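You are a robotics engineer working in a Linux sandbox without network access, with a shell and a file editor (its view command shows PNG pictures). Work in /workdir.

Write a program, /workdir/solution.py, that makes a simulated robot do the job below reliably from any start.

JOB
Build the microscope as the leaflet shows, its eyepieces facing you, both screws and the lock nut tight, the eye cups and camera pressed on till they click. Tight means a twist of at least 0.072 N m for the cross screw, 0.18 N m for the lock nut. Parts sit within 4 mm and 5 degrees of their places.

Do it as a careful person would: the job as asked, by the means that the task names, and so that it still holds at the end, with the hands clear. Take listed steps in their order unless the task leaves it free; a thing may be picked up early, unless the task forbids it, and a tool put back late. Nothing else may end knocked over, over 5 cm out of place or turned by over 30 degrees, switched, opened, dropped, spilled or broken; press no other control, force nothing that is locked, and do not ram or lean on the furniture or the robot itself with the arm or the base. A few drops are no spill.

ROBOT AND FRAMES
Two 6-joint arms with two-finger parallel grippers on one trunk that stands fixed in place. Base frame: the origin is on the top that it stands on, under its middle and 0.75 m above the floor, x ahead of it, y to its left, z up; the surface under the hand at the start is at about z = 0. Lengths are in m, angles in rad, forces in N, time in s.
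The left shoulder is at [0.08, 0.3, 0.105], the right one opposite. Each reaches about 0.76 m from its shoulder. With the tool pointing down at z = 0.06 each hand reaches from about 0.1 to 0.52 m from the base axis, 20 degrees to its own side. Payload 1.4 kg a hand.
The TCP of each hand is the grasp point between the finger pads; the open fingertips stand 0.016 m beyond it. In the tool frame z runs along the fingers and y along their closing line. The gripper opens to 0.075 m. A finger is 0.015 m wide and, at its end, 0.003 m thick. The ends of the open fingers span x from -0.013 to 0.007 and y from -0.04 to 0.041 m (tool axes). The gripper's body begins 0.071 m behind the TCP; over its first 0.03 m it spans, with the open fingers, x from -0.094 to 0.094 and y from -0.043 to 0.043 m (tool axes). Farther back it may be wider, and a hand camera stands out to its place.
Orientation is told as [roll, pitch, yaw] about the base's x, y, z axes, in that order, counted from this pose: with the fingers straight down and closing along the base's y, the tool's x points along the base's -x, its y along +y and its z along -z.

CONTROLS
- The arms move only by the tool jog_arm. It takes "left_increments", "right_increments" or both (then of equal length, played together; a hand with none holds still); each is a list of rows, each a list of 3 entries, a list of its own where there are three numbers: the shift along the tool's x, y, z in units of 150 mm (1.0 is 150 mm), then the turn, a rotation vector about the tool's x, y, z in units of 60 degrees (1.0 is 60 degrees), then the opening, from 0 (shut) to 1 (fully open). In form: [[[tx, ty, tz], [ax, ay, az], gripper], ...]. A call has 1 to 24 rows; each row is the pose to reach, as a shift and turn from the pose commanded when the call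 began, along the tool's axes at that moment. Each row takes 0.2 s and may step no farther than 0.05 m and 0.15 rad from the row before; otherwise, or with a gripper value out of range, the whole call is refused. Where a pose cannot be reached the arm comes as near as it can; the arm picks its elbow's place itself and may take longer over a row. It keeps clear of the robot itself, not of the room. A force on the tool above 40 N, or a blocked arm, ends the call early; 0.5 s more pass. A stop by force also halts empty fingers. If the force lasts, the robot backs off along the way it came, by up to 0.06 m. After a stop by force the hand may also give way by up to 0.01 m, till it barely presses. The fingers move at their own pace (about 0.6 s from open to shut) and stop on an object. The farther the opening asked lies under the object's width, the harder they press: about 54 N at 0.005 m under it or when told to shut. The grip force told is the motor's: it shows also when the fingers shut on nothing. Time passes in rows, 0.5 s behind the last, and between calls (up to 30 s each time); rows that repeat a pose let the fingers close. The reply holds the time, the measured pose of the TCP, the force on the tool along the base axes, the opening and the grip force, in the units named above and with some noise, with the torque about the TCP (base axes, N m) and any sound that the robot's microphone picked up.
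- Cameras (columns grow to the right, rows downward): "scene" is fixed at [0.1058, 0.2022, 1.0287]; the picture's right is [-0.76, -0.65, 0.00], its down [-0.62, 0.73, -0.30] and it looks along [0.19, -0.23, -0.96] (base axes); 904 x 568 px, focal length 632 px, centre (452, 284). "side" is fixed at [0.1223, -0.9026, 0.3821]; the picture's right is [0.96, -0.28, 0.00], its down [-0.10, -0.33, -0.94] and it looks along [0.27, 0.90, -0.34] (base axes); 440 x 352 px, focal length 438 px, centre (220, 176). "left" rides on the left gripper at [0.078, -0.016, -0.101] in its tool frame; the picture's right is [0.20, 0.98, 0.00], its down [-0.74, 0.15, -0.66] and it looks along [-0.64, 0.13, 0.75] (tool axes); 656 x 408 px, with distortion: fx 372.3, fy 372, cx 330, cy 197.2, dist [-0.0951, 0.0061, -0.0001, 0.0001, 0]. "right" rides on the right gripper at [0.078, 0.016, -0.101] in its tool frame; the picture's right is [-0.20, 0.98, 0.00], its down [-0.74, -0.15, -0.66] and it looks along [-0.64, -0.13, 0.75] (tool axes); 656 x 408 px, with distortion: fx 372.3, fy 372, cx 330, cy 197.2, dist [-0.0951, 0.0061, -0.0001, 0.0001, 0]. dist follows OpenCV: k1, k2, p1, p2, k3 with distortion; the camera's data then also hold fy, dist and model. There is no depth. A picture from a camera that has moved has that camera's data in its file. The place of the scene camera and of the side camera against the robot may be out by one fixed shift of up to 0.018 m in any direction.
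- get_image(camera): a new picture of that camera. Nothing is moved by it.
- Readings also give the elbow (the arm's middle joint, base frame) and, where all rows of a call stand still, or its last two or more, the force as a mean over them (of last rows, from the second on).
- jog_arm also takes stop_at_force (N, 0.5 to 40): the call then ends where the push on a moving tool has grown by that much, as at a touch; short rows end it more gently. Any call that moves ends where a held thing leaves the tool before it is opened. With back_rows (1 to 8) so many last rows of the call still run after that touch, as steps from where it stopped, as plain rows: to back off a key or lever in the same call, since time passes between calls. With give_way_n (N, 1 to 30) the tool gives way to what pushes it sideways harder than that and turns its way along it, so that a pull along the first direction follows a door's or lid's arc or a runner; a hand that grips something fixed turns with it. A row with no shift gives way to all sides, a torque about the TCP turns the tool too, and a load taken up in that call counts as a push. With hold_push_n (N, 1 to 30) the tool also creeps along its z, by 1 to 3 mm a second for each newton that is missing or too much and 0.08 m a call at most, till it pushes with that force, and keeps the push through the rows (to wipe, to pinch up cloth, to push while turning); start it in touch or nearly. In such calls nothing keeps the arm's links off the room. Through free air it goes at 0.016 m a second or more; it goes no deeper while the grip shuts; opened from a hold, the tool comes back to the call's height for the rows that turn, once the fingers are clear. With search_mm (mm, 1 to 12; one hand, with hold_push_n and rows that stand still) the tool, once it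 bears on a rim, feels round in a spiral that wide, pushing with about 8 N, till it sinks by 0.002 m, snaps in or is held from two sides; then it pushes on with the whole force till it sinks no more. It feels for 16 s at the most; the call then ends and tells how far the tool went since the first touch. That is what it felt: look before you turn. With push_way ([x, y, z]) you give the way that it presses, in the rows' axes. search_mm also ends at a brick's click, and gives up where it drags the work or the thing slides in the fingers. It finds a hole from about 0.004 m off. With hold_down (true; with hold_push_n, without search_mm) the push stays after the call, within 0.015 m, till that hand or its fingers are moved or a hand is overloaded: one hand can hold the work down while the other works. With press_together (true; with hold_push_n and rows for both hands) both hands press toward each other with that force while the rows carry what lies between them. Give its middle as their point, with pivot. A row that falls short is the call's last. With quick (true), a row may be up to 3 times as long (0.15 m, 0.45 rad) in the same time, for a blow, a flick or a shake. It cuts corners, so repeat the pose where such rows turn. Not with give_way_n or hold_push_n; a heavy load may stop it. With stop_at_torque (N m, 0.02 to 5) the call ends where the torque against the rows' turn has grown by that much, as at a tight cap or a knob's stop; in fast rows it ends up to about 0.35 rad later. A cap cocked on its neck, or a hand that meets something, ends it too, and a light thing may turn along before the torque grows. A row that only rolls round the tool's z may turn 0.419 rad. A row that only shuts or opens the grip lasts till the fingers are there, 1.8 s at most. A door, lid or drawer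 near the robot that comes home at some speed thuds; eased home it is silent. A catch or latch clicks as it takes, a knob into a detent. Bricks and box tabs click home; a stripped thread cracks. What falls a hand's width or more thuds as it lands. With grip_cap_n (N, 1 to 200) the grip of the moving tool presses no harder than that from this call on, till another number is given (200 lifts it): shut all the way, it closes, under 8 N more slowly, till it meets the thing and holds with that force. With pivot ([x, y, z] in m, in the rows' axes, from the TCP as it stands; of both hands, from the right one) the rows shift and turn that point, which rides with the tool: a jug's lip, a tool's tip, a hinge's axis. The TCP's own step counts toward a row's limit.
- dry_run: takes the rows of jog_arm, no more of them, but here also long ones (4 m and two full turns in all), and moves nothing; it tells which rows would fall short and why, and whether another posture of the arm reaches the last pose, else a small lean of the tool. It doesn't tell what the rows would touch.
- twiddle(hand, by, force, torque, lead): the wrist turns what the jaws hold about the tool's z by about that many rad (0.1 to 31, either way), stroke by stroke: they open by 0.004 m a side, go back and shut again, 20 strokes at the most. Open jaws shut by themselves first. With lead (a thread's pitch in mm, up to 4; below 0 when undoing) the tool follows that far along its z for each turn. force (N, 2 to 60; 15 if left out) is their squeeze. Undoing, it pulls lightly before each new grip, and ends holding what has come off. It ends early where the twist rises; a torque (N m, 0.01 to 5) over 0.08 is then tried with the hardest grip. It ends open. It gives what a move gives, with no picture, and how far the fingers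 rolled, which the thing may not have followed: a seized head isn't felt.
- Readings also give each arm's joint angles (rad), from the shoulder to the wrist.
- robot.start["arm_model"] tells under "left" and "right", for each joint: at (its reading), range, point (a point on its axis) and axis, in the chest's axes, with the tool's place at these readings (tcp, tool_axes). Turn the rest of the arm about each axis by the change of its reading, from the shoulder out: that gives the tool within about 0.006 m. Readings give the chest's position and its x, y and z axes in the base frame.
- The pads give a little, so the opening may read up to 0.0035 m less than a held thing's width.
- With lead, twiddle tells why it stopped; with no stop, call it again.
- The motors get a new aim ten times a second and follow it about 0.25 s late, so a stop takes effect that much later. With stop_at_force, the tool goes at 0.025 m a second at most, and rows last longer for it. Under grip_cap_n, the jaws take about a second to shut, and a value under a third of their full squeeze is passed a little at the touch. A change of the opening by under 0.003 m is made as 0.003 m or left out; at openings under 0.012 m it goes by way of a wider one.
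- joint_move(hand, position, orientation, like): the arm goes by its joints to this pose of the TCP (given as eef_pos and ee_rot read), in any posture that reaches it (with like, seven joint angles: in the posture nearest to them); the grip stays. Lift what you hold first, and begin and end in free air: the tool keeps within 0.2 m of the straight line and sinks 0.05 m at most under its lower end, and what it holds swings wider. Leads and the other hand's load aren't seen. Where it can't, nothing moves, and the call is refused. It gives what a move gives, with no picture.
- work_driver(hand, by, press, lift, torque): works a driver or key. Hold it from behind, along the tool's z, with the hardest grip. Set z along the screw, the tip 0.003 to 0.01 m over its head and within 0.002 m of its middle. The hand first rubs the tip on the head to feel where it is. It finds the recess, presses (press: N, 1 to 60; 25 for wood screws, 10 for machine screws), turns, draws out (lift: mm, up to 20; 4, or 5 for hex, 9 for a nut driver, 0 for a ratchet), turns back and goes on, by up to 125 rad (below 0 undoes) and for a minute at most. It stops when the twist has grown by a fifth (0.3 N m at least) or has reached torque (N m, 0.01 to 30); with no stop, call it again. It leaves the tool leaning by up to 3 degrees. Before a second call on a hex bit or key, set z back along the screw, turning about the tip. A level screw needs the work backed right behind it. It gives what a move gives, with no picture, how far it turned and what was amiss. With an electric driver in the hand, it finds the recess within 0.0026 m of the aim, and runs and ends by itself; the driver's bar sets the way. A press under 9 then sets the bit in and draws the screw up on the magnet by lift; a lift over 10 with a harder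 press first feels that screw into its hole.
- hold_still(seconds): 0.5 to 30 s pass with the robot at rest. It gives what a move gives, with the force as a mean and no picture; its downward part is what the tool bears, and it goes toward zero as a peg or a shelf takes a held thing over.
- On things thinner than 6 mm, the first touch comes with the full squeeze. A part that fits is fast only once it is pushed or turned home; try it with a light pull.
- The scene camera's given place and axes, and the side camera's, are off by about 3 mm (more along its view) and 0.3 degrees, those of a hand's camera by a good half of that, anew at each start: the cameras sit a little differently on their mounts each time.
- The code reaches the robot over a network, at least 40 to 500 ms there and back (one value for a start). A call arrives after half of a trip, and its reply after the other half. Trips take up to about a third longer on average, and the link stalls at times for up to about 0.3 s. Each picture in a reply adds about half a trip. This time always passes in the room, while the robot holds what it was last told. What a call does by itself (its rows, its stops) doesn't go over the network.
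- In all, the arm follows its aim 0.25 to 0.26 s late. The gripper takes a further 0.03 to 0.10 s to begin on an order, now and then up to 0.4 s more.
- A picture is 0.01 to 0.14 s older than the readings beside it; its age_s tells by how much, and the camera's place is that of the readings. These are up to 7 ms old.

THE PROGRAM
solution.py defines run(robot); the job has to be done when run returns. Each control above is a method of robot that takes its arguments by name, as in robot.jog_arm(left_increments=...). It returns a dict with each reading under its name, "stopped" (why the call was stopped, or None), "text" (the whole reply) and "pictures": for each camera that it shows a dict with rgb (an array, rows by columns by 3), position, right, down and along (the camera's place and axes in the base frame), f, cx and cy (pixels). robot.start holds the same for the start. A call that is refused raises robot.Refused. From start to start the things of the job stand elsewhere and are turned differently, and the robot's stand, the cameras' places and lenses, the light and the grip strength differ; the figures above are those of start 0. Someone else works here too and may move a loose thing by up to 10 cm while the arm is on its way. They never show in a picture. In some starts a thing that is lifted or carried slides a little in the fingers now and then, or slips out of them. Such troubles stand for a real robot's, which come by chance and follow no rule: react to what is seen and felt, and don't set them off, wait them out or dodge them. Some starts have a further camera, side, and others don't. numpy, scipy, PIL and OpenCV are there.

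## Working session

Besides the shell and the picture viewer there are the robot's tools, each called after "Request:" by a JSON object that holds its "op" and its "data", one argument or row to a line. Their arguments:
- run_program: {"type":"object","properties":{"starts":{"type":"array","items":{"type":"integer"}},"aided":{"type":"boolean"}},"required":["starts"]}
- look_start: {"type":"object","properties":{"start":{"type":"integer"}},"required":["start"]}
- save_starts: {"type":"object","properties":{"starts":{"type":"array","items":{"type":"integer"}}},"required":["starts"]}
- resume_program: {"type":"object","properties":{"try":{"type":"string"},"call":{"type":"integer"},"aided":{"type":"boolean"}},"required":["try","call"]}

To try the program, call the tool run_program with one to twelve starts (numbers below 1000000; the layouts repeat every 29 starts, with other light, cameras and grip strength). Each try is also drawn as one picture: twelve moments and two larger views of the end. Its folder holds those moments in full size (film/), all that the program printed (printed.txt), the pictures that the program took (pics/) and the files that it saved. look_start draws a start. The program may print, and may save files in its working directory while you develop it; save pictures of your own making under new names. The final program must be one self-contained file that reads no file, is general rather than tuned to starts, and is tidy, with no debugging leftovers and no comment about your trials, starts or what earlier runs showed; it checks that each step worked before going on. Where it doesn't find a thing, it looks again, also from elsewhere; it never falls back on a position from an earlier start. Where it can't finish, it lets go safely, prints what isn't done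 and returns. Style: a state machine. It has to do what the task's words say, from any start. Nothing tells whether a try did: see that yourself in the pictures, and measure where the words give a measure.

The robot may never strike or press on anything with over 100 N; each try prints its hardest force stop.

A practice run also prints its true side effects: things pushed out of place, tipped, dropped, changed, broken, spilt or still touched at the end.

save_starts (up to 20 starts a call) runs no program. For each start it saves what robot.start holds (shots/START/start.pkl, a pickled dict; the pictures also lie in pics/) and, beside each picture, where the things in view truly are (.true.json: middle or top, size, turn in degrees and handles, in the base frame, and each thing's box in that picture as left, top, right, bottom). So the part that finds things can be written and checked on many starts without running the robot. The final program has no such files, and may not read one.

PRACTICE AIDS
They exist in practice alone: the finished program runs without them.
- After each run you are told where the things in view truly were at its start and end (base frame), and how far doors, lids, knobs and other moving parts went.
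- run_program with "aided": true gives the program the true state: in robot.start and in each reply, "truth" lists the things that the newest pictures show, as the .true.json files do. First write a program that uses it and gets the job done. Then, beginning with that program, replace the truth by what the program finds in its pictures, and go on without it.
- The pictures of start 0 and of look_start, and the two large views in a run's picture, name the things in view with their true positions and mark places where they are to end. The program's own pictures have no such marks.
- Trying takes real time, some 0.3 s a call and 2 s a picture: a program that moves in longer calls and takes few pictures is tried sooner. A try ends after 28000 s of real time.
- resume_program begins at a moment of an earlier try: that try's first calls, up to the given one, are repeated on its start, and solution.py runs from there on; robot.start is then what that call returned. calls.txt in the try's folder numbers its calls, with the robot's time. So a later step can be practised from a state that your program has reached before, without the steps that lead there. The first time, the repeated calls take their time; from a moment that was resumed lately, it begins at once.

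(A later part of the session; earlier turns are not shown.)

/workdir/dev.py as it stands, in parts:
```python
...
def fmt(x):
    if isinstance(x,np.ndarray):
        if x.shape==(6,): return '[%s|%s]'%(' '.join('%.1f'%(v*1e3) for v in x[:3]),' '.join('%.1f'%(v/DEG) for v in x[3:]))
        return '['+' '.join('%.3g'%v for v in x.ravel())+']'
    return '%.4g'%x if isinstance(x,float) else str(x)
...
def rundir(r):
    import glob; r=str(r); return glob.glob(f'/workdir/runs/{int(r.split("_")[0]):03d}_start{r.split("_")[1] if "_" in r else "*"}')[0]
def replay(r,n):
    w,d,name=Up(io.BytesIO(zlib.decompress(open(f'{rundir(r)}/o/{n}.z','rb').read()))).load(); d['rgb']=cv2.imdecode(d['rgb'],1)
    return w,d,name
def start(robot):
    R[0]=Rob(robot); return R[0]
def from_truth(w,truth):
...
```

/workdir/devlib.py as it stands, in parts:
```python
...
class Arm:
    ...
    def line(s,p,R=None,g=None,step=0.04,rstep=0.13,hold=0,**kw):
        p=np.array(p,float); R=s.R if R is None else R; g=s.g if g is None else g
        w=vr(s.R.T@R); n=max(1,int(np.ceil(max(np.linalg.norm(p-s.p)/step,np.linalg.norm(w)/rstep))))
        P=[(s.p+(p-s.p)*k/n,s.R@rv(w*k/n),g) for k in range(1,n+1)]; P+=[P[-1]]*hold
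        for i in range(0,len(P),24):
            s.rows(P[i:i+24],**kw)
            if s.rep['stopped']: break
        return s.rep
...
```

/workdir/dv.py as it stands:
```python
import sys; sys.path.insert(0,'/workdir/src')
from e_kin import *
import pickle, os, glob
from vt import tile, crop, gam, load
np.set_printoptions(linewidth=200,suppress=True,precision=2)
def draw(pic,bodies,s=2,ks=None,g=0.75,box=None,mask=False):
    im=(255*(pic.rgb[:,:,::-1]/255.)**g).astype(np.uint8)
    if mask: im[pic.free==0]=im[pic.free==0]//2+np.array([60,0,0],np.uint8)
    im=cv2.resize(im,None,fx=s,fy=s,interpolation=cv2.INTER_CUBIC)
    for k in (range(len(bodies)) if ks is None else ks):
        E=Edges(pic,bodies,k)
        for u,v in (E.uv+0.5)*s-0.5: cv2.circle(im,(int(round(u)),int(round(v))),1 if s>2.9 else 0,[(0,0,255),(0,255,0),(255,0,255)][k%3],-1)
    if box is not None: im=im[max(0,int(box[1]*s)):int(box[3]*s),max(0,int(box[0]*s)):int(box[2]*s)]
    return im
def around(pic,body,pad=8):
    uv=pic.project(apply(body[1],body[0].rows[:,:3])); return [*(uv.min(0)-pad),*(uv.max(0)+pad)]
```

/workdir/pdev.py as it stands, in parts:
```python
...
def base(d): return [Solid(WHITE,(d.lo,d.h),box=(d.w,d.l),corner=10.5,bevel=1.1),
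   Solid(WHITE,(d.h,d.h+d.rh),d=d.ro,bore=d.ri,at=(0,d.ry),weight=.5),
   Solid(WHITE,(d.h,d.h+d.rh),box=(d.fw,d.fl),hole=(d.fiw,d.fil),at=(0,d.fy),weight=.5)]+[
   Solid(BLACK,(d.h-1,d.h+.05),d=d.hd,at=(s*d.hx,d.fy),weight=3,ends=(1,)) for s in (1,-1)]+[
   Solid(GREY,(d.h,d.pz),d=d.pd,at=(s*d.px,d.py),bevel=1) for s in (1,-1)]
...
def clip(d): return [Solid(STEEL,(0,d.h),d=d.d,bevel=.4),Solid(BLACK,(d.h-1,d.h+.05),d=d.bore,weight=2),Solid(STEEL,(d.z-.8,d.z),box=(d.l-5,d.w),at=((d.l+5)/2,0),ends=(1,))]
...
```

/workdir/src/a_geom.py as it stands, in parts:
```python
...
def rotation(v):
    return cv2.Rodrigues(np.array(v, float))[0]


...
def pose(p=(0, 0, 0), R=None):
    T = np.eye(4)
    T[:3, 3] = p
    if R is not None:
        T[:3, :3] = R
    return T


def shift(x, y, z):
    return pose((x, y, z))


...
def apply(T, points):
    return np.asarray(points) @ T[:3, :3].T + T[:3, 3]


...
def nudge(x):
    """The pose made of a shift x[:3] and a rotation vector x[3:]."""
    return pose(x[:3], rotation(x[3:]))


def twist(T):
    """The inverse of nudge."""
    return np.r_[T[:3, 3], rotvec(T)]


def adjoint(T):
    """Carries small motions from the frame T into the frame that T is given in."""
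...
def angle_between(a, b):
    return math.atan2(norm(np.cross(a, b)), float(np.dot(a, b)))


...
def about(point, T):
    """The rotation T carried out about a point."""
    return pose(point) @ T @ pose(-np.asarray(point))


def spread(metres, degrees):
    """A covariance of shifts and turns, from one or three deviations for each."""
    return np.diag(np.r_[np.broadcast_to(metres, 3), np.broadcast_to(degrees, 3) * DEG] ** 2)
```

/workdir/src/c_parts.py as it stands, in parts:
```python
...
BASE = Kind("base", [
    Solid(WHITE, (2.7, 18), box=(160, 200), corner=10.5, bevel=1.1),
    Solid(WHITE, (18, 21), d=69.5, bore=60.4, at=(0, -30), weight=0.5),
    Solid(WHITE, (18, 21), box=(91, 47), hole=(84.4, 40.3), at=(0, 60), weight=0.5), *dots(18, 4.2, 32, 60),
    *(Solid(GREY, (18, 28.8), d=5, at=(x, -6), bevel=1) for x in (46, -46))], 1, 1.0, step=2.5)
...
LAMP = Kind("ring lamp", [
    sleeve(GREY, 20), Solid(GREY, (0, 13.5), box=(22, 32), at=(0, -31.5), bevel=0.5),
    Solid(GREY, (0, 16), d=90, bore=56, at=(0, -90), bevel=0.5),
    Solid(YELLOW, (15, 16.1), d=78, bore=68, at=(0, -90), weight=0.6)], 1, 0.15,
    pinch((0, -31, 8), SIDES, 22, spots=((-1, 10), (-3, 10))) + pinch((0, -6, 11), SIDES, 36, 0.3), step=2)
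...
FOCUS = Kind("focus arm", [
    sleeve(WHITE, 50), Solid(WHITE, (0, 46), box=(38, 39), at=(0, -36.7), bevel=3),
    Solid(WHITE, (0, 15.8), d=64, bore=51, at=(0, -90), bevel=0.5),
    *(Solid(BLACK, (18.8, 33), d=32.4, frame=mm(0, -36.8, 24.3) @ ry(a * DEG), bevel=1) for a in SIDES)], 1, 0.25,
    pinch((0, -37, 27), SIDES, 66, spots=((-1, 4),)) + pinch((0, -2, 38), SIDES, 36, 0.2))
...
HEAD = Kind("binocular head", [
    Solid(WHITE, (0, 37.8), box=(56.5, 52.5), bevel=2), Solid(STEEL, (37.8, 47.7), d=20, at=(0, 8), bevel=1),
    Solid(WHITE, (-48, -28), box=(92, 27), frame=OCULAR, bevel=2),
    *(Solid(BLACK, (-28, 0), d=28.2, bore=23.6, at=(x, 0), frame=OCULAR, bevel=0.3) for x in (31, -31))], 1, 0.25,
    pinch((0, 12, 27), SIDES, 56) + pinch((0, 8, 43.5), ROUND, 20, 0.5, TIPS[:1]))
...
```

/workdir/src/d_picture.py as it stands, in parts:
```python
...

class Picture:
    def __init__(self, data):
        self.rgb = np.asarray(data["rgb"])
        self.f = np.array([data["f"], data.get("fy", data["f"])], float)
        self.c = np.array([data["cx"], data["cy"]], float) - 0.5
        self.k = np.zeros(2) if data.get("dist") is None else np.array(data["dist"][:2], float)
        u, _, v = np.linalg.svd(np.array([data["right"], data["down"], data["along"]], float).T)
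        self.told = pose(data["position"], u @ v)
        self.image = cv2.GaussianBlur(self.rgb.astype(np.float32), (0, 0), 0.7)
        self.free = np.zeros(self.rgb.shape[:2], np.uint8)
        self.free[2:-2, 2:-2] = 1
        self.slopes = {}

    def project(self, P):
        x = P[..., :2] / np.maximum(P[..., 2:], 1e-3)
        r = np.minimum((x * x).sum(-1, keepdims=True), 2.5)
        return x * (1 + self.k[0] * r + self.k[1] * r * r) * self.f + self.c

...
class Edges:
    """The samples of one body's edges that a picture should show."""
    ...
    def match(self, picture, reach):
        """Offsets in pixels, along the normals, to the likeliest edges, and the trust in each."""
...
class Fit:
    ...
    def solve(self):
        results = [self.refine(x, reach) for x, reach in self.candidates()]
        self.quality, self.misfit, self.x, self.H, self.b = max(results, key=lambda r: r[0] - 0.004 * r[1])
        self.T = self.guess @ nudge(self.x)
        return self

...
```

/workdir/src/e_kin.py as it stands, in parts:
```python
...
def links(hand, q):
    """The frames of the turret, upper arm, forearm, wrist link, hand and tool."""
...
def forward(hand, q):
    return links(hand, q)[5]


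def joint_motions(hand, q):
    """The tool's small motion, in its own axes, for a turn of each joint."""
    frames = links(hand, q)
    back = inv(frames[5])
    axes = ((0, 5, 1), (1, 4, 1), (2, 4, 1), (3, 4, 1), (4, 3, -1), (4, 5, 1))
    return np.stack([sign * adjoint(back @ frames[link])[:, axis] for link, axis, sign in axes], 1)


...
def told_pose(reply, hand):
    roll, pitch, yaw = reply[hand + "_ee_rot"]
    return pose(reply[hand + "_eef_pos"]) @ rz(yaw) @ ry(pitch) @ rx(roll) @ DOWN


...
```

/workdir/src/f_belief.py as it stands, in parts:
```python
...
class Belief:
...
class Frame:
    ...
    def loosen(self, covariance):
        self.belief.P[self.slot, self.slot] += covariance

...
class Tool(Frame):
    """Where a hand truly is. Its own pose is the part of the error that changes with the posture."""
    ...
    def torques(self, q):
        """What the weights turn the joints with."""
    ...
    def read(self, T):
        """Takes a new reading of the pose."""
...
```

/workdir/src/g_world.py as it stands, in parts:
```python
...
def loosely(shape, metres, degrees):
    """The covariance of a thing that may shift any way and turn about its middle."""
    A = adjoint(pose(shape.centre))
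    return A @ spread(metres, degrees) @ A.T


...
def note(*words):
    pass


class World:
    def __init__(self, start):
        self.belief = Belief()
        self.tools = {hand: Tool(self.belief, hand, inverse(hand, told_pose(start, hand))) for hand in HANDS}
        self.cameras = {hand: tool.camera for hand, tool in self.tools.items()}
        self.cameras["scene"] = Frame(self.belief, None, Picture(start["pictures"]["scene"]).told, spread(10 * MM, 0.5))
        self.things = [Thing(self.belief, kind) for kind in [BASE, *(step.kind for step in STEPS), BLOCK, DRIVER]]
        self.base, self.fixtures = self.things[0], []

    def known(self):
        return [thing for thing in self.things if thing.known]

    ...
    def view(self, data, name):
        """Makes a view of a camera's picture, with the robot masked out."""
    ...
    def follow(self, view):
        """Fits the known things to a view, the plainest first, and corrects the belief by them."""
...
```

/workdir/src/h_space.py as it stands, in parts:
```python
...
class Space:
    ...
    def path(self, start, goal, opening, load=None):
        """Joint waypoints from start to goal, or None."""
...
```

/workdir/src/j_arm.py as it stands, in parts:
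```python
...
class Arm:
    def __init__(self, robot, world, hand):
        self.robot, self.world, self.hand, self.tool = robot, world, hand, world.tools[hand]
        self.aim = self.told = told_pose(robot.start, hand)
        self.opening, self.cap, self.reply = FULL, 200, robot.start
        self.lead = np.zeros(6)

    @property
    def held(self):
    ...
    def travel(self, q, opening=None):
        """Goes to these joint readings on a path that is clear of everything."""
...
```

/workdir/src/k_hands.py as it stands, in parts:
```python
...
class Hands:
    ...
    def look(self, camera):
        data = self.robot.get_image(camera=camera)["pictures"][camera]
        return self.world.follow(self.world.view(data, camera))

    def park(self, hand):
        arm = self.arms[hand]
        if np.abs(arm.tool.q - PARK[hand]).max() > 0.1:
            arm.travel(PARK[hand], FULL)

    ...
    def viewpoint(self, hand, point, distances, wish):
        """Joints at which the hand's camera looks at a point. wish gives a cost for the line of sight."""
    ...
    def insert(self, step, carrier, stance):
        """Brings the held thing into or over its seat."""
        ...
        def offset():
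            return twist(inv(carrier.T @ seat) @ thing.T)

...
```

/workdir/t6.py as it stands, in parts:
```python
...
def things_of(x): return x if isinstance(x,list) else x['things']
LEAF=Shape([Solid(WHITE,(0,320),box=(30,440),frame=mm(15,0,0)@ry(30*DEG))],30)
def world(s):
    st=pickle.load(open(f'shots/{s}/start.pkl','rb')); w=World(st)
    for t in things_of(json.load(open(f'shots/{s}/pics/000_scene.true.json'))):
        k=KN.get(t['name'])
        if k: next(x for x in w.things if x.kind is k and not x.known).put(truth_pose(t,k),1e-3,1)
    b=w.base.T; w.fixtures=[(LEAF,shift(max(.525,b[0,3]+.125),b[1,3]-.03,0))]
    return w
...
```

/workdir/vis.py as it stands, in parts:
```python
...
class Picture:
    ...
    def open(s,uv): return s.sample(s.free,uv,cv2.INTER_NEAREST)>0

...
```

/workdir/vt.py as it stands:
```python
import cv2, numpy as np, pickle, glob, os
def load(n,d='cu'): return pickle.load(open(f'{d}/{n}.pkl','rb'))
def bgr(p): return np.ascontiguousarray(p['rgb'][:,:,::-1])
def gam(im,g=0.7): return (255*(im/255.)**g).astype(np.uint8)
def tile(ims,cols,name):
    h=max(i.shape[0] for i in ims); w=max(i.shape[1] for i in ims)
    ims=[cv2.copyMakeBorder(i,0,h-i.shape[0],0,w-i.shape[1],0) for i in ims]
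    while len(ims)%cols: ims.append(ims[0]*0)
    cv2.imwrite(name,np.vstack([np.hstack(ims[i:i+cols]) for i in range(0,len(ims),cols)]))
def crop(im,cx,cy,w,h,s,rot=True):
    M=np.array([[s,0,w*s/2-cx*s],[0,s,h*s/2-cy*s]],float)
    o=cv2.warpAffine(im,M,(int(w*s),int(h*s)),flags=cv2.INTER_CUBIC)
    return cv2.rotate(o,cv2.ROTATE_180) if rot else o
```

```bash
cd /workdir; cp solution.py exp1.py; python3 - <<'E'
def sub(f,a,b,n=1):
    s=open(f).read(); assert a in s,(f,a); open(f,'w').write(s.replace(a,b,n))
sub('/workdir/src/k_hands.py','''        return self.world.follow(self.world.view(data, camera))''','''        if camera in self.arms:
            self.arms[camera].read_picture(data)
        return self.world.follow(self.world.view(data, camera))''')
sub('/workdir/src/j_arm.py','''        self.lead = np.zeros(6)

    @property''','''        self.lead, self.camera_offsets = np.zeros(6), []
        self.read_picture(robot.start["pictures"][hand])

    def read_picture(self, data):
        """A picture's camera data are a newer reading of the pose, with a small fixed offset."""
        T = camera_pose(data) @ inv(MOUNT[self.hand])
        self.camera_offsets.append(T[:3, 3] - told_pose(self.reply, self.hand)[:3, 3])
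        self.told = pose(-np.median(self.camera_offsets, 0)) @ T
        self.tool.read(self.told)

    @property''')
sub('/workdir/src/d_picture.py','''        u, _, v = np.linalg.svd(np.array([data["right"], data["down"], data["along"]], float).T)
        self.told = pose(data["position"], u @ v)
''','')
sub('/workdir/src/d_picture.py','''class Picture:''','''def camera_pose(data):
    u, _, v = np.linalg.svd(np.array([data["right"], data["down"], data["along"]], float).T)
    return pose(data["position"], u @ v)


class Picture:''')
sub('/workdir/src/g_world.py','Picture(start["pictures"]["scene"]).told','camera_pose(start["pictures"]["scene"])')
E
cat > solution.py <<'E'
import sys; sys.path.insert(0,'/workdir')
from dev import *
import traceback
def run(robot):
    rob=start(robot)
    try:
        H=Hands(rob); w=H.world; from_truth(w,things_of(robot.start['truth'])); b=w.base.T
        w.fixtures=[(LEAF,shift(max(.525,b[0,3]+.125),b[1,3]-.03,0))]
        for hand in HANDS[::-1]:
            arm=H.arms[hand]; arm.travel(np.r_[0,PARK[hand][1:]]); H.park(hand)
        H.look('scene'); from_truth(w,rob.truth)
        rng=np.random.default_rng(1); arm=H.arms['right']; big=[t for t in w.known() if t.kind in(BASE,LAMP,FOCUS,HEAD)]+[w.base]*3; L=[]
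        for k in range(45):
            t=big[rng.integers(len(big))]; az=rng.uniform(-3,3); el=rng.uniform(.5,1.5); want=np.array([math.cos(az)*math.cos(el),math.sin(az)*math.cos(el),-math.sin(el)])
            q=H.viewpoint('right',apply(t.T,t.shape.centre),(rng.uniform(.2,.3),),lambda d:angle_between(d,want)+rng.uniform(0,.7))
            if q is None: continue
            try:
                for j in range(3):
                    q0=arm.tool.q
                    arm.travel(q+(j>0)*rng.choice([-1,1],6)*.03); qr=arm.tool.q; H.look('right'); L.append((rob.n,q0,qr,arm.tool.q,arm.force,arm.reply['right_wrist_torque']))
            except Trouble as e: note(e)
        pickle.dump(L,open('L.pkl','wb'))
    except Exception: note(traceback.format_exc())
E
```

```text
(no output)
```

Request:
{"op": "run_program", "data": {
  "starts": [0,5],
  "aided": true
}}

```text
start 0: the program ran to its end; ended at 450 s after 284 calls; force stops 0; side effects: none; picture: runs/014_start0/film.png
truly, at the start (base frame, m): microscope base middle [0.333, -0.063, 0.015], turned -89.0 degrees; stage disc middle [0.175, 0.202, 0.004], turned 153.0 degrees; stage clip middle [0.501, -0.084, 0.009], turned -89.0 degrees; stage clip middle [0.136, 0.104, 0.009], turned 96.0 degrees; upright column middle [0.575, 0.214, 0.089], turned 10.0 degrees; long spacer middle [0.452, 0.286, 0.035], turned -13.0 degrees; ring lamp middle [0.392, 0.11, 0.01], turned 180.0 degrees; short spacer middle [0.544, 0.324, 0.01], turned -137.0 degrees; focus arm middle [0.324, 0.249, 0.025], turned -104.0 degrees; zoom barrel middle [0.485, -0.23, 0.051], turned -99.0 degrees; binocular head middle [0.423, -0.344, 0.031], turned 11.0 degrees; eyepiece middle [0.55, -0.415, 0.022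], turned -94.0 degrees; eyepiece middle [0.31, -0.38, 0.022], turned 139.0 degrees; camera tube middle [0.364, -0.206, 0.021], turned -98.0 degrees; cross screw middle [0.206, -0.11, 0.004], turned 32.0 degrees; cross screw middle [0.258, -0.312, 0.004], turned -133.0 degrees
truly, at the end (base frame, m): microscope base middle [0.333, -0.063, 0.015], turned -89.0 degrees; stage disc middle [0.175, 0.202, 0.004], turned 153.0 degrees; stage clip middle [0.501, -0.084, 0.009], turned -89.0 degrees; stage clip middle [0.136, 0.104, 0.009], turned 96.0 degrees; upright column middle [0.575, 0.214, 0.089], turned 10.0 degrees; long spacer middle [0.452, 0.286, 0.035], turned -13.0 degrees; ring lamp middle [0.392, 0.11, 0.01], turned 180.0 degrees; short spacer middle [0.544, 0.324, 0.01], turned -137.0 degrees; focus arm middle [0.324, 0.249, 0.025], turned -104.0 degrees; zoom barrel middle [0.485, -0.23, 0.051], turned -99.0 degrees; binocular head middle [0.423, -0.344, 0.031], turned 11.0 degrees; eyepiece middle [0.55, -0.415, 0.022], turned -94.0 degrees; eyepiece middle [0.31, -0.38, 0.022], turned 139.0 degrees; camera tube middle [0.364, -0.206, 0.021], turned -98.0 degrees; cross screw middle [0.206, -0.11, 0.004], turned 32.0 degrees; cross screw middle [0.258, -0.312, 0.004], turned -133.0 degrees

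start 5: the program ran to its end; ended at 454 s after 286 calls; force stops 0; side effects: none; picture: runs/014_start5/film.png
truly, at the start (base frame, m): microscope base middle [0.399, -0.387, 0.015], turned -99.0 degrees; stage disc middle [0.128, -0.097, 0.004], turned 169.0 degrees; stage clip middle [0.144, -0.347, 0.009], turned -34.0 degrees; stage clip middle [0.134, -0.258, 0.009], turned 33.0 degrees; upright column middle [0.485, -0.096, 0.089], turned -107.0 degrees; long spacer middle [0.598, 0.021, 0.035], turned -110.0 degrees; ring lamp middle [0.392, -0.19, 0.01], turned 180.0 degrees; short spacer middle [0.567, -0.116, 0.01], turned -110.0 degrees; focus arm middle [0.297, -0.099, 0.025], turned 178.0 degrees; zoom barrel middle [0.238, -0.331, 0.051], turned -64.0 degrees; binocular head middle [0.536, -0.677, 0.031], turned -113.0 degrees; eyepiece middle [0.25, -0.254, 0.022], turned -78.0 degrees; eyepiece middle [0.293, -0.549, 0.022], turned 89.0 degrees; camera tube middle [0.248, -0.604, 0.021], turned 75.0 degrees; cross screw middle [0.482, -0.579, 0.004], turned 90.0 degrees; cross screw middle [0.29, -0.509, 0.004], turned 4.0 degrees
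truly, at the end (base frame, m): microscope base middle [0.399, -0.387, 0.015], turned -99.0 degrees; stage disc middle [0.128, -0.097, 0.004], turned 169.0 degrees; stage clip middle [0.144, -0.347, 0.009], turned -34.0 degrees; stage clip middle [0.134, -0.258, 0.009], turned 33.0 degrees; upright column middle [0.485, -0.096, 0.089], turned -107.0 degrees; long spacer middle [0.598, 0.021, 0.035], turned -110.0 degrees; ring lamp middle [0.392, -0.19, 0.01], turned 180.0 degrees; short spacer middle [0.567, -0.116, 0.01], turned -110.0 degrees; focus arm middle [0.297, -0.099, 0.025], turned 178.0 degrees; zoom barrel middle [0.238, -0.331, 0.051], turned -64.0 degrees; binocular head middle [0.536, -0.677, 0.031], turned -113.0 degrees; eyepiece middle [0.25, -0.254, 0.022], turned -78.0 degrees; eyepiece middle [0.293, -0.549, 0.022], turned 89.0 degrees; camera tube middle [0.248, -0.604, 0.021], turned 75.0 degrees; cross screw middle [0.482, -0.579, 0.004], turned 90.0 degrees; lock nut middle [0.195, -0.424, 0.009], turned -81.0 degrees
```

```bash
cd /workdir
grep -c nudged runs/014*/log.txt; cat > t10.py <<'E'
# camera poses by bundle adjustment, saved for the study of the arm's errors
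from dev import *
import g_world; g_world.note=lambda *a:0
r=sys.argv[1]; L=pickle.load(open(rundir(r)+'/L.pkl','rb')); w0=replay(r,L[-1][0])[0]; T0=[t.T for t in w0.things]
obs=[]; cams=[]; keep=[]
for rec in L:
    w,d,name=replay(r,rec[0]); w.tools[name].loosen(spread(1*MM,.3)); v=w.follow(w.view(d,name)); pic=v.picture
    near=list(v.amount); back=inv(v.T); o=[]
    for t in near:
        if v.quality.get(t,0)<0.5 or t.kind not in (BASE,LAMP,FOCUS,HEAD,BARREL,DISC,LONG,SHORT): continue
        b=[(x.shape,back@x.T) for x in [t]+[x for x in near if x is not t]]
        f=Fit(pic,b,loosely(t.shape,.7*MM,.3)).solve()
        if f.quality<.6: continue
        E=Edges(pic,[(t.shape,f.T)]+b[1:],0); off,tr=E.match(pic,1.2); ok=(tr>.5)&(abs(off)<1.3); ok[1::2]=False
        o.append((len(cams),w.things.index(t),E.P[ok],(E.uv+E.normal*off[:,None])[ok],E.normal[ok],np.sqrt(E.weight[ok])))
    if len(o)>=2 and sum(len(x[2]) for x in o)>200: obs+=o; cams.append(v.T); keep.append(rec)
from scipy.sparse import lil_matrix
from scipy.optimize._numdiff import approx_derivative,group_columns
nt=len(T0); nc=len(cams)
def res(x):
    C=[inv(cams[i]@nudge(x[6*i:6+6*i]*1e-3)) for i in range(nc)]; y=x[6*nc:].reshape(-1,3)*1e-3
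    T=[shift(y[i,0],y[i,1],0)@about(T0[i][:3,3],rz(y[i,2]*10))@T0[i] for i in range(nt)]
    return np.concatenate([((pic.project(apply(C[k]@T[j],P))-uv)*n).sum(1)*wt for k,j,P,uv,n,wt in obs]+[x*0.02])
n=6*nc+3*nt; S=lil_matrix((sum(len(o[2]) for o in obs)+n,n)); i=0
for k,j,P,*_ in obs:
    S[i:i+len(P),6*k:6+6*k]=1; S[i:i+len(P),6*nc+3*j:3+6*nc+3*j]=1; i+=len(P)
S[i:]=np.eye(n); g=group_columns(S); x=np.zeros(n)
for it in range(6):
    r_=res(x); J=approx_derivative(res,x,method='2-point',abs_step=1e-3,sparsity=(S,g)); W=1/(1+(r_/.4)**2); JW=J.T.multiply(W); Hh=(JW@J).toarray()
    x-=np.linalg.solve(Hh,JW@r_)
print(r,nc,'views rms',r_.std())
pickle.dump((keep,[cams[i]@nudge(x[6*i:6+6*i]*1e-3) for i in range(nc)],[Hh[6*i:6*i+6,6*i:6*i+6] for i in range(nc)]),open(f'ba_{r}.pkl','wb'))
E
export OMP_NUM_THREADS=1; (python3 t10.py 14_0 & python3 t10.py 14_5; wait) 2>&1 | tail
```

```text
runs/014_start0/log.txt:155
runs/014_start5/log.txt:73
14_5 124 views rms 0.3195357300948411
14_0 116 views rms 0.3124701651880567
```

```bash
cd /workdir; cat > t11.py <<'E'
from dev import *
from scipy.optimize import least_squares
tool=Tool(Belief(),'right',PARK['right'])
def study(r,terms,show=False):
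    L,C,Hs=pickle.load(open(f'ba_{r}.pkl','rb')); Q=np.array([l[3] for l in L]); TQ=np.array([tool.torques(q) for q in Q]); D=np.sign(np.array([l[3]-l[1] for l in L]))
    F={'off':np.ones_like(Q),'give':TQ,'play':np.tanh(TQ/0.05),'dir':D,'lin':Q-Q.mean(0),'sin':np.sin(Q),'cos':np.cos(Q),'sin2':np.sin(2*Q),'cos2':np.cos(2*Q)}
    js=[t for t in terms if t in F]; n=12+6*len(js)+18
    def model(x,i):
        q=Q[i]+sum(F[t][i]*x[12+6*k:18+6*k] for k,t in enumerate(js))*DEG; y=x[-18:].reshape(6,3)*('geo' in terms)
        fr=links('right',q); T=fr[5].copy()
        for k in range(6): T[:3,3]+=fr[k][:3,:3]@y[k]*MM
        if 'tilt' in terms:
            y=x[-18:].reshape(6,3)
            for k in range(5): T=fr[k]@pose(R=rotation(y[k]*DEG))@inv(fr[k])@T
        return pose(ROOT['right'])@nudge(x[:6]*([MM]*3+[DEG]*3))@pose(-ROOT['right'])@T@MOUNT['right']@nudge(x[6:12]*([MM]*3+[DEG]*3))
    Ws=[np.linalg.cholesky(np.linalg.inv(np.linalg.inv(H*3)+np.diag([.2**2]*3+[.8**2]*3))).T for H in Hs]
    def err(x): return np.array([twist(inv(model(x,i))@C[i]) for i in range(len(Q))])*1e3
    def res(x): return np.r_[np.concatenate([W@e for W,e in zip(Ws,err(x))]),x/3]
    s=least_squares(res,np.zeros(n),loss='soft_l1',f_scale=2,max_nfev=8); e=err(s.x)
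    tip=np.array([twist(inv(model(s.x,i)@inv(MOUNT['right']))@C[i]@inv(MOUNT['right'])) for i in range(len(Q))])
    print(r,terms,'cost %.0f'%s.cost,'tcp rms',fmt(tip.std(0)),np.round(tip.std(0)[3:]/DEG,2))
    if show:
        for k,t in enumerate(js): print('    ',t,s.x[12+6*k:18+6*k])
        if 'geo' in terms or 'tilt' in terms: print(s.x[-18:].reshape(6,3))
    return s,e
if __name__=='__main__':
  r=sys.argv[1]
  for t in (['off','give'],['off','give','play'],['off','give','dir'],['off','give','lin'],['off','give','sin','cos'],['off','give','geo'],['off','give','tilt']): study(r,t,len(t)>2)
E
export OMP_NUM_THREADS=1; (python3 t11.py 14_0 >/tmp/a.txt & python3 t11.py 14_5 > /tmp/b.txt; wait); cat /tmp/a.txt /tmp/b.txt | grep -v "off \[\|give \["
```

```text
14_0 ['off', 'give'] cost 1832 tcp rms [1.2 1.0 0.7|0.2 0.2 0.2] [0.16 0.2  0.15]
14_0 ['off', 'give', 'play'] cost 2022 tcp rms [1.2 1.1 0.7|0.2 0.2 0.2] [0.17 0.2  0.15]
     play [ 0.    0.08 -0.1  -0.    0.13 -0.01]
14_0 ['off', 'give', 'dir'] cost 1146 tcp rms [0.8 0.8 0.5|0.1 0.2 0.1] [0.14 0.18 0.1 ]
     dir [-0.12 -0.01  0.02  0.01 -0.02 -0.02]
14_0 ['off', 'give', 'lin'] cost 1752 tcp rms [1.1 0.9 0.7|0.2 0.2 0.2] [0.16 0.2  0.16]
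     lin [-0.15 -0.07 -0.11 -0.3  -0.25  0.  ]
14_0 ['off', 'give', 'sin', 'cos'] cost 1743 tcp rms [1.1 0.9 0.7|0.2 0.2 0.2] [0.15 0.19 0.16]
     sin [-0.17 -0.02 -0.11  0.16 -0.3  -0.03]
     cos [ 0.01  0.07  0.11  0.47 -0.15  0.07]
14_0 ['off', 'give', 'geo'] cost 1674 tcp rms [1.1 0.9 0.7|0.1 0.2 0.1] [0.14 0.19 0.14]
[[ 0.18 -0.06  0.25]
 [-0.04 -0.06  0.12]
 [-0.13 -0.06  0.26]
 [-0.32 -0.06 -0.4 ]
 [-0.32  0.08 -0.28]
 [ 0.29  0.98 -0.28]]
14_0 ['off', 'give', 'tilt'] cost 2953 tcp rms [1.5 1.4 0.8|0.2 0.2 0.2] [0.24 0.2  0.19]
[[-0.21 -0.02 -0.09]
 [ 0.13  0.04 -0.06]
 [ 0.02 -0.1  -0.02]
 [ 0.05  0.39  0.37]
 [ 0.09  0.26  1.21]
 [ 0.    0.    0.  ]]
14_5 ['off', 'give'] cost 2893 tcp rms [1.7 1.0 1.2|0.2 0.2 0.1] [0.2  0.2  0.15]
14_5 ['off', 'give', 'play'] cost 3702 tcp rms [2.4 1.2 1.4|0.2 0.2 0.2] [0.22 0.2  0.16]
     play [-0.    1.2  -0.25  0.04 -0.02 -0.05]
14_5 ['off', 'give', 'dir'] cost 2270 tcp rms [1.6 0.9 0.9|0.2 0.2 0.1] [0.16 0.21 0.1 ]
     dir [-0.13 -0.02 -0.02 -0.01 -0.06 -0.  ]
14_5 ['off', 'give', 'lin'] cost 4030 tcp rms [1.6 1.2 1.1|0.3 0.2 0.4] [0.26 0.25 0.42]
     lin [-0.79 -1.07  0.42  0.24  0.32  0.09]
14_5 ['off', 'give', 'sin', 'cos'] cost 2082 tcp rms [1.0 0.7 0.7|0.2 0.2 0.3] [0.16 0.19 0.25]
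     sin [-0.62 -0.63 -0.64  0.99 -0.34  0.08]
     cos [ 0.02  0.9  -0.26 -0.34  0.78 -0.13]
14_5 ['off', 'give', 'geo'] cost 2492 tcp rms [1.5 1.1 1.0|0.1 0.2 0.1] [0.14 0.18 0.13]
[[ 0.77 -0.49  0.24]
 [ 0.33 -0.49  0.  ]
 [-0.45 -0.49  0.95]
 [-0.5  -0.49 -0.31]
 [-0.5  -0.25  1.16]
 [ 0.03  1.2   1.16]]
14_5 ['off', 'give', 'tilt'] cost 1739 tcp rms [1.1 0.8 0.9|0.2 0.1 0.1] [0.16 0.13 0.12]
[[ 0.01  0.39 -0.17]
 [ 0.06 -0.02  0.2 ]
 [-0.05  0.01  0.11]
 [ 0.06  0.97 -0.08]
 [-0.88  0.06  1.84]
 [ 0.    0.    0.  ]]
```

```bash
cd /workdir; python3 - <<'E'
s=open('t11.py').read()
s=s.replace("s=least_squares(res,np.zeros(n),loss='soft_l1',f_scale=2,max_nfev=8); e=err(s.x)","""class s: x=np.zeros(n)
    for it in range(8):
        r_=res(s.x)
        if it in (0,2): J=np.array([(res(s.x+d*1e-3)-r_)*1e3 for d in np.eye(n)]).T
        W=1/np.sqrt(1+(r_/2)**2) if it else np.ones(len(r_)); s.x=s.x-np.linalg.solve((J.T*W)@J,(J.T*W)@r_)
    s.cost=(4*(np.sqrt(1+(res(s.x)/2)**2)-1)).sum(); e=err(s.x)""")
s=s.replace("for t in (['off','give'],['off','give','play'],['off','give','dir'],['off','give','lin'],['off','give','sin','cos'],['off','give','geo'],['off','give','tilt']): study(r,t,len(t)>2)","for t in eval(sys.argv[2]): study(r,['off','give']+t.split(),True)")
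open('t11.py','w').write(s)
E
export OMP_NUM_THREADS=1; A="['','dir','dir play','dir lin','dir geo','dir tilt']"; (python3 t11.py 14_0 "$A" >/tmp/a.txt & python3 t11.py 14_5 "$A" > /tmp/b.txt; wait); cat /tmp/a.txt /tmp/b.txt | grep -v "off \[\|give \[" | tr -d '\n' | sed 's/14_/\n14_/g; s/  */ /g'
```

```text
14_0 ['off', 'give'] cost 1108 tcp rms [0.9 0.5 0.5|0.1 0.2 0.1] [0.1 0.18 0.14]
14_0 ['off', 'give', 'dir'] cost 516 tcp rms [0.6 0.4 0.4|0.1 0.2 0.1] [0.1 0.17 0.08] dir [-0.13 -0.01 0.01 -0.01 -0.01 -0.02]
14_0 ['off', 'give', 'dir', 'play'] cost 469 tcp rms [0.6 0.3 0.4|0.1 0.2 0.1] [0.09 0.17 0.08] dir [-0.13 -0.01 0. -0.01 -0.02 -0.02] play [ 0. -0.1 0.45 0.1 0.06 -0.09]
14_0 ['off', 'give', 'dir', 'lin'] cost 495 tcp rms [0.6 0.4 0.4|0.1 0.2 0.1] [0.09 0.17 0.08] dir [-0.13 -0.02 0. -0.01 -0.01 -0.01] lin [-0. 0.54 0.05 0.2 -0.05 -0.01]
14_0 ['off', 'give', 'dir', 'geo'] cost 501 tcp rms [0.6 0.4 0.4|0.1 0.2 0.1] [0.1 0.17 0.08] dir [-0.13 -0.02 0. -0.01 -0.02 -0.02][[-0.33 0.03 -0.14] [-0.2 0.03 0.18] [ 0.05 0.03 0.31] [-0.21 0.03 -0.96] [-0.21 -0.07 -0.5 ] [ 0.34 1.04 -0.5 ]]
14_0 ['off', 'give', 'dir', 'tilt'] cost 504 tcp rms [0.6 0.4 0.4|0.1 0.2 0.1] [0.1 0.17 0.08] dir [-0.13 -0.02 0. -0.01 -0.02 -0.02][[-0.01 -0.14 2.45] [ 0.03 -0.25 0.02] [ 0.02 0.62 -0.01] [-0.05 -1.21 0.01] [-0.49 0.04 1.31] [ 0. 0. 0. ]]
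14_5 ['off', 'give'] cost 995 tcp rms [0.7 0.4 0.5|0.1 0.1 0.1] [0.15 0.12 0.12]
14_5 ['off', 'give', 'dir'] cost 510 tcp rms [0.4 0.3 0.4|0.1 0.1 0.1] [0.14 0.12 0.08] dir [-0.12 -0.02 -0. -0.01 -0.01 -0.01]
14_5 ['off', 'give', 'dir', 'play'] cost 445 tcp rms [0.4 0.3 0.4|0.1 0.1 0.1] [0.12 0.12 0.08] dir [-0.12 -0.01 0. -0. -0. -0.01] play [ 0. 0.23 0.06 0.07 0.1 -0.19]
14_5 ['off', 'give', 'dir', 'lin'] cost 461 tcp rms [0.4 0.4 0.4|0.1 0.1 0.1] [0.13 0.12 0.07] dir [-0.12 -0.02 -0. -0.01 -0.01 -0.02] lin [0.07 0.41 0. 0.21 0.74 0. ]
14_5 ['off', 'give', 'dir', 'geo'] cost 506 tcp rms [0.4 0.3 0.4|0.1 0.1 0.1] [0.13 0.12 0.08] dir [-0.12 -0.02 -0. -0.01 -0.01 -0.01][[-0.05 -0.02 -1.74] [ 0.09 -0.02 0.01] [-0.44 -0.02 0.06] [-0.08 -0.02 -0.52] [-0.08 0.05 0.39] [-0.01 1.04 0.39]]
14_5 ['off', 'give', 'dir', 'tilt'] cost 467 tcp rms [0.4 0.4 0.4|0.1 0.1 0.1] [0.13 0.12 0.08] dir [-0.12 -0.02 0. -0.01 -0.01 -0.01][[-0.04 1.22 1.19] [ 0.15 0.46 -0.01] [ 0.06 -1.06 0. ] [-0.37 2.81 -0.08] [-0.1 -0.01 1.6 ] [ 0. 0. 0. ]]
```

```bash
cd /workdir; cat > t12.py <<'E'
from t11 import *
ims=[]
for r in ('14_0','14_5'):
    s,e=study(r,['off','give','dir'],True)
    L,C,Hs=pickle.load(open(f'ba_{r}.pkl','rb')); Q=np.array([l[3] for l in L]); TQ=np.array([tool.torques(q) for q in Q]); D=np.array([l[3]-l[1] for l in L]); creep=np.array([l[3]-l[2] for l in L])
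    print('creep rms deg',creep.std(0)/DEG)
    dq=[];sd=[]
    for q,x,H in zip(Q,e,Hs):
        J=adjoint(inv(MOUNT['right']))@joint_motions('right',q)*DEG*1e3; Wm=np.linalg.inv(np.linalg.inv(H*3)+np.diag([.1**2]*3+[.3**2]*3))
        P=np.linalg.inv(J.T@Wm@J+np.diag(1/np.array([.15,.05,.05,.3,.3,.3])**2)); dq.append(P@J.T@Wm@x); sd.append(np.sqrt(np.diag(P)))
    dq=np.array(dq); print('rms',dq.std(0),'meas sd',np.median(sd,0))
    for j in (0,3,4,5):
        im=np.full((240,340,3),255,np.uint8); X=TQ[:,j] if j else np.clip(D[:,0],-.1,.1)
        for x,y,d in zip(X,dq[:,j],D[:,j]): cv2.circle(im,(int(10+320*(x-X.min())/np.ptp(X)),int(120-y*240)),2,(0,0,255) if d>0 else (255,0,0),-1)
        z=int(10-320*X.min()/np.ptp(X)); cv2.line(im,(z,0),(z,240),(0,0,0)); cv2.line(im,(0,120),(340,120),(0,0,0)); cv2.putText(im,f'{r} j{j+1} {X.min():.2f}..{X.max():.2f}',(3,14),0,.5,(0,0,0)); ims.append(im)
from vt import tile; tile(ims,4,'v/a.png')
E
python3 t12.py
```

```text
14_0 ['off', 'give', 'dir'] cost 516 tcp rms [0.6 0.4 0.4|0.1 0.2 0.1] [0.1  0.17 0.08]
     off [-0.01 -0.2   0.93  0.37 -0.23  3.16]
     give [ 0.    0.03 -0.03  0.46  0.89  0.36]
     dir [-0.13 -0.01  0.01 -0.01 -0.01 -0.02]
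creep rms deg [0.03 0.1  0.19 0.14 0.05 0.05]
rms [0.08 0.03 0.02 0.06 0.09 0.07] meas sd [0.04 0.03 0.04 0.04 0.07 0.05]
14_5 ['off', 'give', 'dir'] cost 510 tcp rms [0.4 0.3 0.4|0.1 0.1 0.1] [0.14 0.12 0.08]
     off [-0.21  0.5  -0.08  2.2   1.58  3.17]
     give [ 0.    0.03  0.01  0.62  0.91 -0.03]
     dir [-0.12 -0.02 -0.   -0.01 -0.01 -0.01]
creep rms deg [0.05 0.08 0.12 0.1  0.06 0.06]
rms [0.06 0.03 0.03 0.06 0.09 0.07] meas sd [0.04 0.03 0.04 0.04 0.05 0.05]
```

View /workdir/v/a.png

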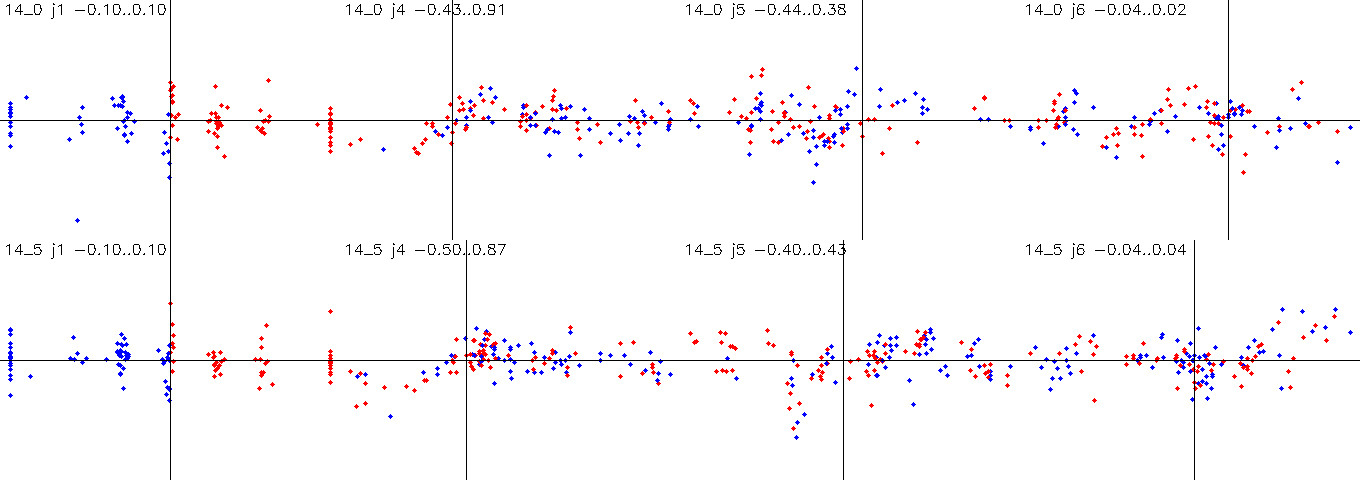

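```bash
cd /workdir; python3 - <<'E'
s=open('t11.py').read()
s=s.replace("    js=[t for t in terms if t in F]","""    TR=np.array([joint_motions('right',l[3]).T@np.r_[forward('right',l[3])[:3,:3].T@l[4],forward('right',l[3])[:3,:3].T@np.array(l[5])] for l in L]); study.TR=TR
    F['res']=TR; F['dir1']=D*[1,0,0,0,0,0]
    for t in terms:
        if t[0]=='P': F[t]=np.tanh((TQ+TR)/float(t[1:]))
        if t[0]=='G': F[t]=np.tanh(TQ/float(t[1:]))
    js=[t for t in terms if t in F]""")
open('t11.py','w').write(s)
E
export OMP_NUM_THREADS=1; A="['res','P0.1','P0.3','res P0.1','dir1 G0.03','dir1 G0.1','dir1 G0.25','dir1 G0.1 res']"; (python3 t11.py 14_0 "$A" >/tmp/a.txt & python3 t11.py 14_5 "$A" > /tmp/b.txt; wait); cat /tmp/a.txt /tmp/b.txt | grep -v "off \[" | tr -d '\n' | sed "s/14_/\n14_/g; s/  */ /g; s/'off', 'give', //g"; python3 - <<'E'
from t11 import *
study('14_0',['off']); L=pickle.load(open('ba_14_0.pkl','rb'))[0]; D=np.sign(np.array([l[3]-l[1] for l in L]))
print((study.TR*D).mean(0),(study.TR*D).std(0))
E
```

```text
14_0 ['res'] cost 995 tcp rms [0.9 0.5 0.5|0.1 0.2 0.1] [0.1 0.18 0.13] give [ 0. 0.04 -0.02 0.44 0.82 -0.29] res [ 0.07 0.01 -0.01 -0.01 0.21 -0.1 ]
14_0 ['P0.1'] cost 977 tcp rms [0.9 0.5 0.6|0.1 0.2 0.1] [0.1 0.18 0.13] give [ 0. 0.04 -0.01 0.45 0.58 -0.42] P0.1 [ 0.06 -0.14 0.47 -0.02 0.09 -0.03]
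14_0 ['P0.3'] cost 958 tcp rms [0.8 0.5 0.6|0.1 0.2 0.1] [0.1 0.18 0.12] give [ 0. 0.04 -0.01 0.45 0.47 -0.33] P0.3 [ 0.07 -0.14 0.48 -0.02 0.16 -0.05]
14_0 ['res', 'P0.1'] cost 963 tcp rms [0.8 0.5 0.6|0.1 0.2 0.1] [0.1 0.18 0.12] give [ 0. 0.04 -0.01 0.44 0.61 -0.26] res [ 0.04 0.01 -0.01 -0.01 0.07 0. ] P0.1 [ 0.04 -0.14 0.48 -0. 0.07 -0.03]
14_0 ['dir1', 'G0.03'] cost 488 tcp rms [0.6 0.3 0.5|0.1 0.2 0.1] [0.09 0.17 0.08] give [0. 0.03 0. 0.29 0.78 1.88] dir1 [-0.13 0. 0. 0. 0. 0. ] G0.03 [ 0. -0.09 0.41 0.09 0.05 -0.07]
14_0 ['dir1', 'G0.1'] cost 485 tcp rms [0.6 0.3 0.5|0.1 0.2 0.1] [0.09 0.16 0.08] give [0. 0.03 0. 0.23 0.67 0.49] dir1 [-0.13 0. 0. 0. 0. 0. ] G0.1 [ 0. -0.09 0.41 0.12 0.08 -0.03]
14_0 ['dir1', 'G0.25'] cost 500 tcp rms [0.6 0.3 0.5|0.1 0.2 0.1] [0.09 0.16 0.08] give [0. 0.03 0. 0.16 0.44 0.09] dir1 [-0.13 0. 0. 0. 0. 0. ] G0.25 [ 0. -0.09 0.42 0.18 0.18 0.03]
14_0 ['dir1', 'G0.1', 'res'] cost 470 tcp rms [0.6 0.3 0.4|0.1 0.2 0.1] [0.09 0.16 0.08] give [ 0. 0.03 -0. 0.24 0.62 0.48] dir1 [-0.13 0. 0. 0. 0. 0. ] G0.1 [ 0. -0.1 0.42 0.12 0.09 -0.02] res [-0.01 -0. -0.01 0.01 0.1 -0.01]
14_5 ['res'] cost 893 tcp rms [0.7 0.4 0.5|0.1 0.1 0.1] [0.14 0.13 0.12] give [ 0. 0.03 0. 0.65 0.89 -0.49] res [ 0.13 0.01 -0.01 0.01 0.12 -0.1 ]
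14_5 ['P0.1'] cost 882 tcp rms [0.7 0.4 0.5|0.1 0.1 0.1] [0.14 0.12 0.12] give [ 0. 0.03 0.01 0.65 0.72 -0.36] P0.1 [ 0.07 0.21 -0.01 -0.01 0.06 -0.02]
14_5 ['P0.3'] cost 873 tcp rms [0.6 0.4 0.5|0.1 0.1 0.1] [0.14 0.12 0.12] give [ 0. 0.03 0.01 0.65 0.71 -0.29] P0.3 [ 0.09 0.21 -0.02 -0.01 0.08 -0.05]
14_5 ['res', 'P0.1'] cost 874 tcp rms [0.7 0.4 0.5|0.1 0.1 0.1] [0.14 0.12 0.12] give [ 0. 0.03 0. 0.65 0.7 -0.36] res [ 0.07 0. -0.01 0.01 -0.06 0.07] P0.1 [ 0.04 0.21 -0. -0. 0.07 -0.04]
14_5 ['dir1', 'G0.03'] cost 456 tcp rms [0.4 0.3 0.4|0.1 0.1 0.1] [0.12 0.12 0.08] give [ 0. 0.03 -0.01 0.54 0.61 4.66] dir1 [-0.11 0. 0. 0. 0. 0. ] G0.03 [ 0. 0.24 0.06 0.07 0.09 -0.18]
14_5 ['dir1', 'G0.1'] cost 448 tcp rms [0.4 0.3 0.4|0.1 0.1 0.1] [0.12 0.12 0.08] give [ 0. 0.03 -0.02 0.48 0.39 0.89] dir1 [-0.12 0. 0. 0. 0. 0. ] G0.1 [ 0. 0.23 0.07 0.1 0.15 -0.1 ]
14_5 ['dir1', 'G0.25'] cost 450 tcp rms [0.4 0.4 0.4|0.1 0.1 0.1] [0.12 0.12 0.08] give [ 0. 0.03 -0.02 0.35 -0.39 0.13] dir1 [-0.12 0. 0. 0. 0. 0. ] G0.25 [ 0. 0.22 0.06 0.18 0.47 -0.05]
14_5 ['dir1', 'G0.1', 'res'] cost 434 tcp rms [0.4 0.4 0.4|0.1 0.1 0.1] [0.12 0.12 0.08] give [ 0. 0.03 -0.02 0.47 0.39 0.88] dir1 [-0.11 0. 0. 0. 0. 0. ] G0.1 [ 0. 0.22 0.07 0.1 0.15 -0.11] res [ 0.04 -0. -0.01 0.02 -0.02 0.04]14_0 ['off'] cost 1495 tcp rms [1.0 0.5 0.7|0.2 0.2 0.2] [0.18 0.22 0.16]
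[-0.23  0.05 -0.16 -0.01 -0.01 -0.01] [0.58 0.58 1.24 0.99 0.17 0.19]
```

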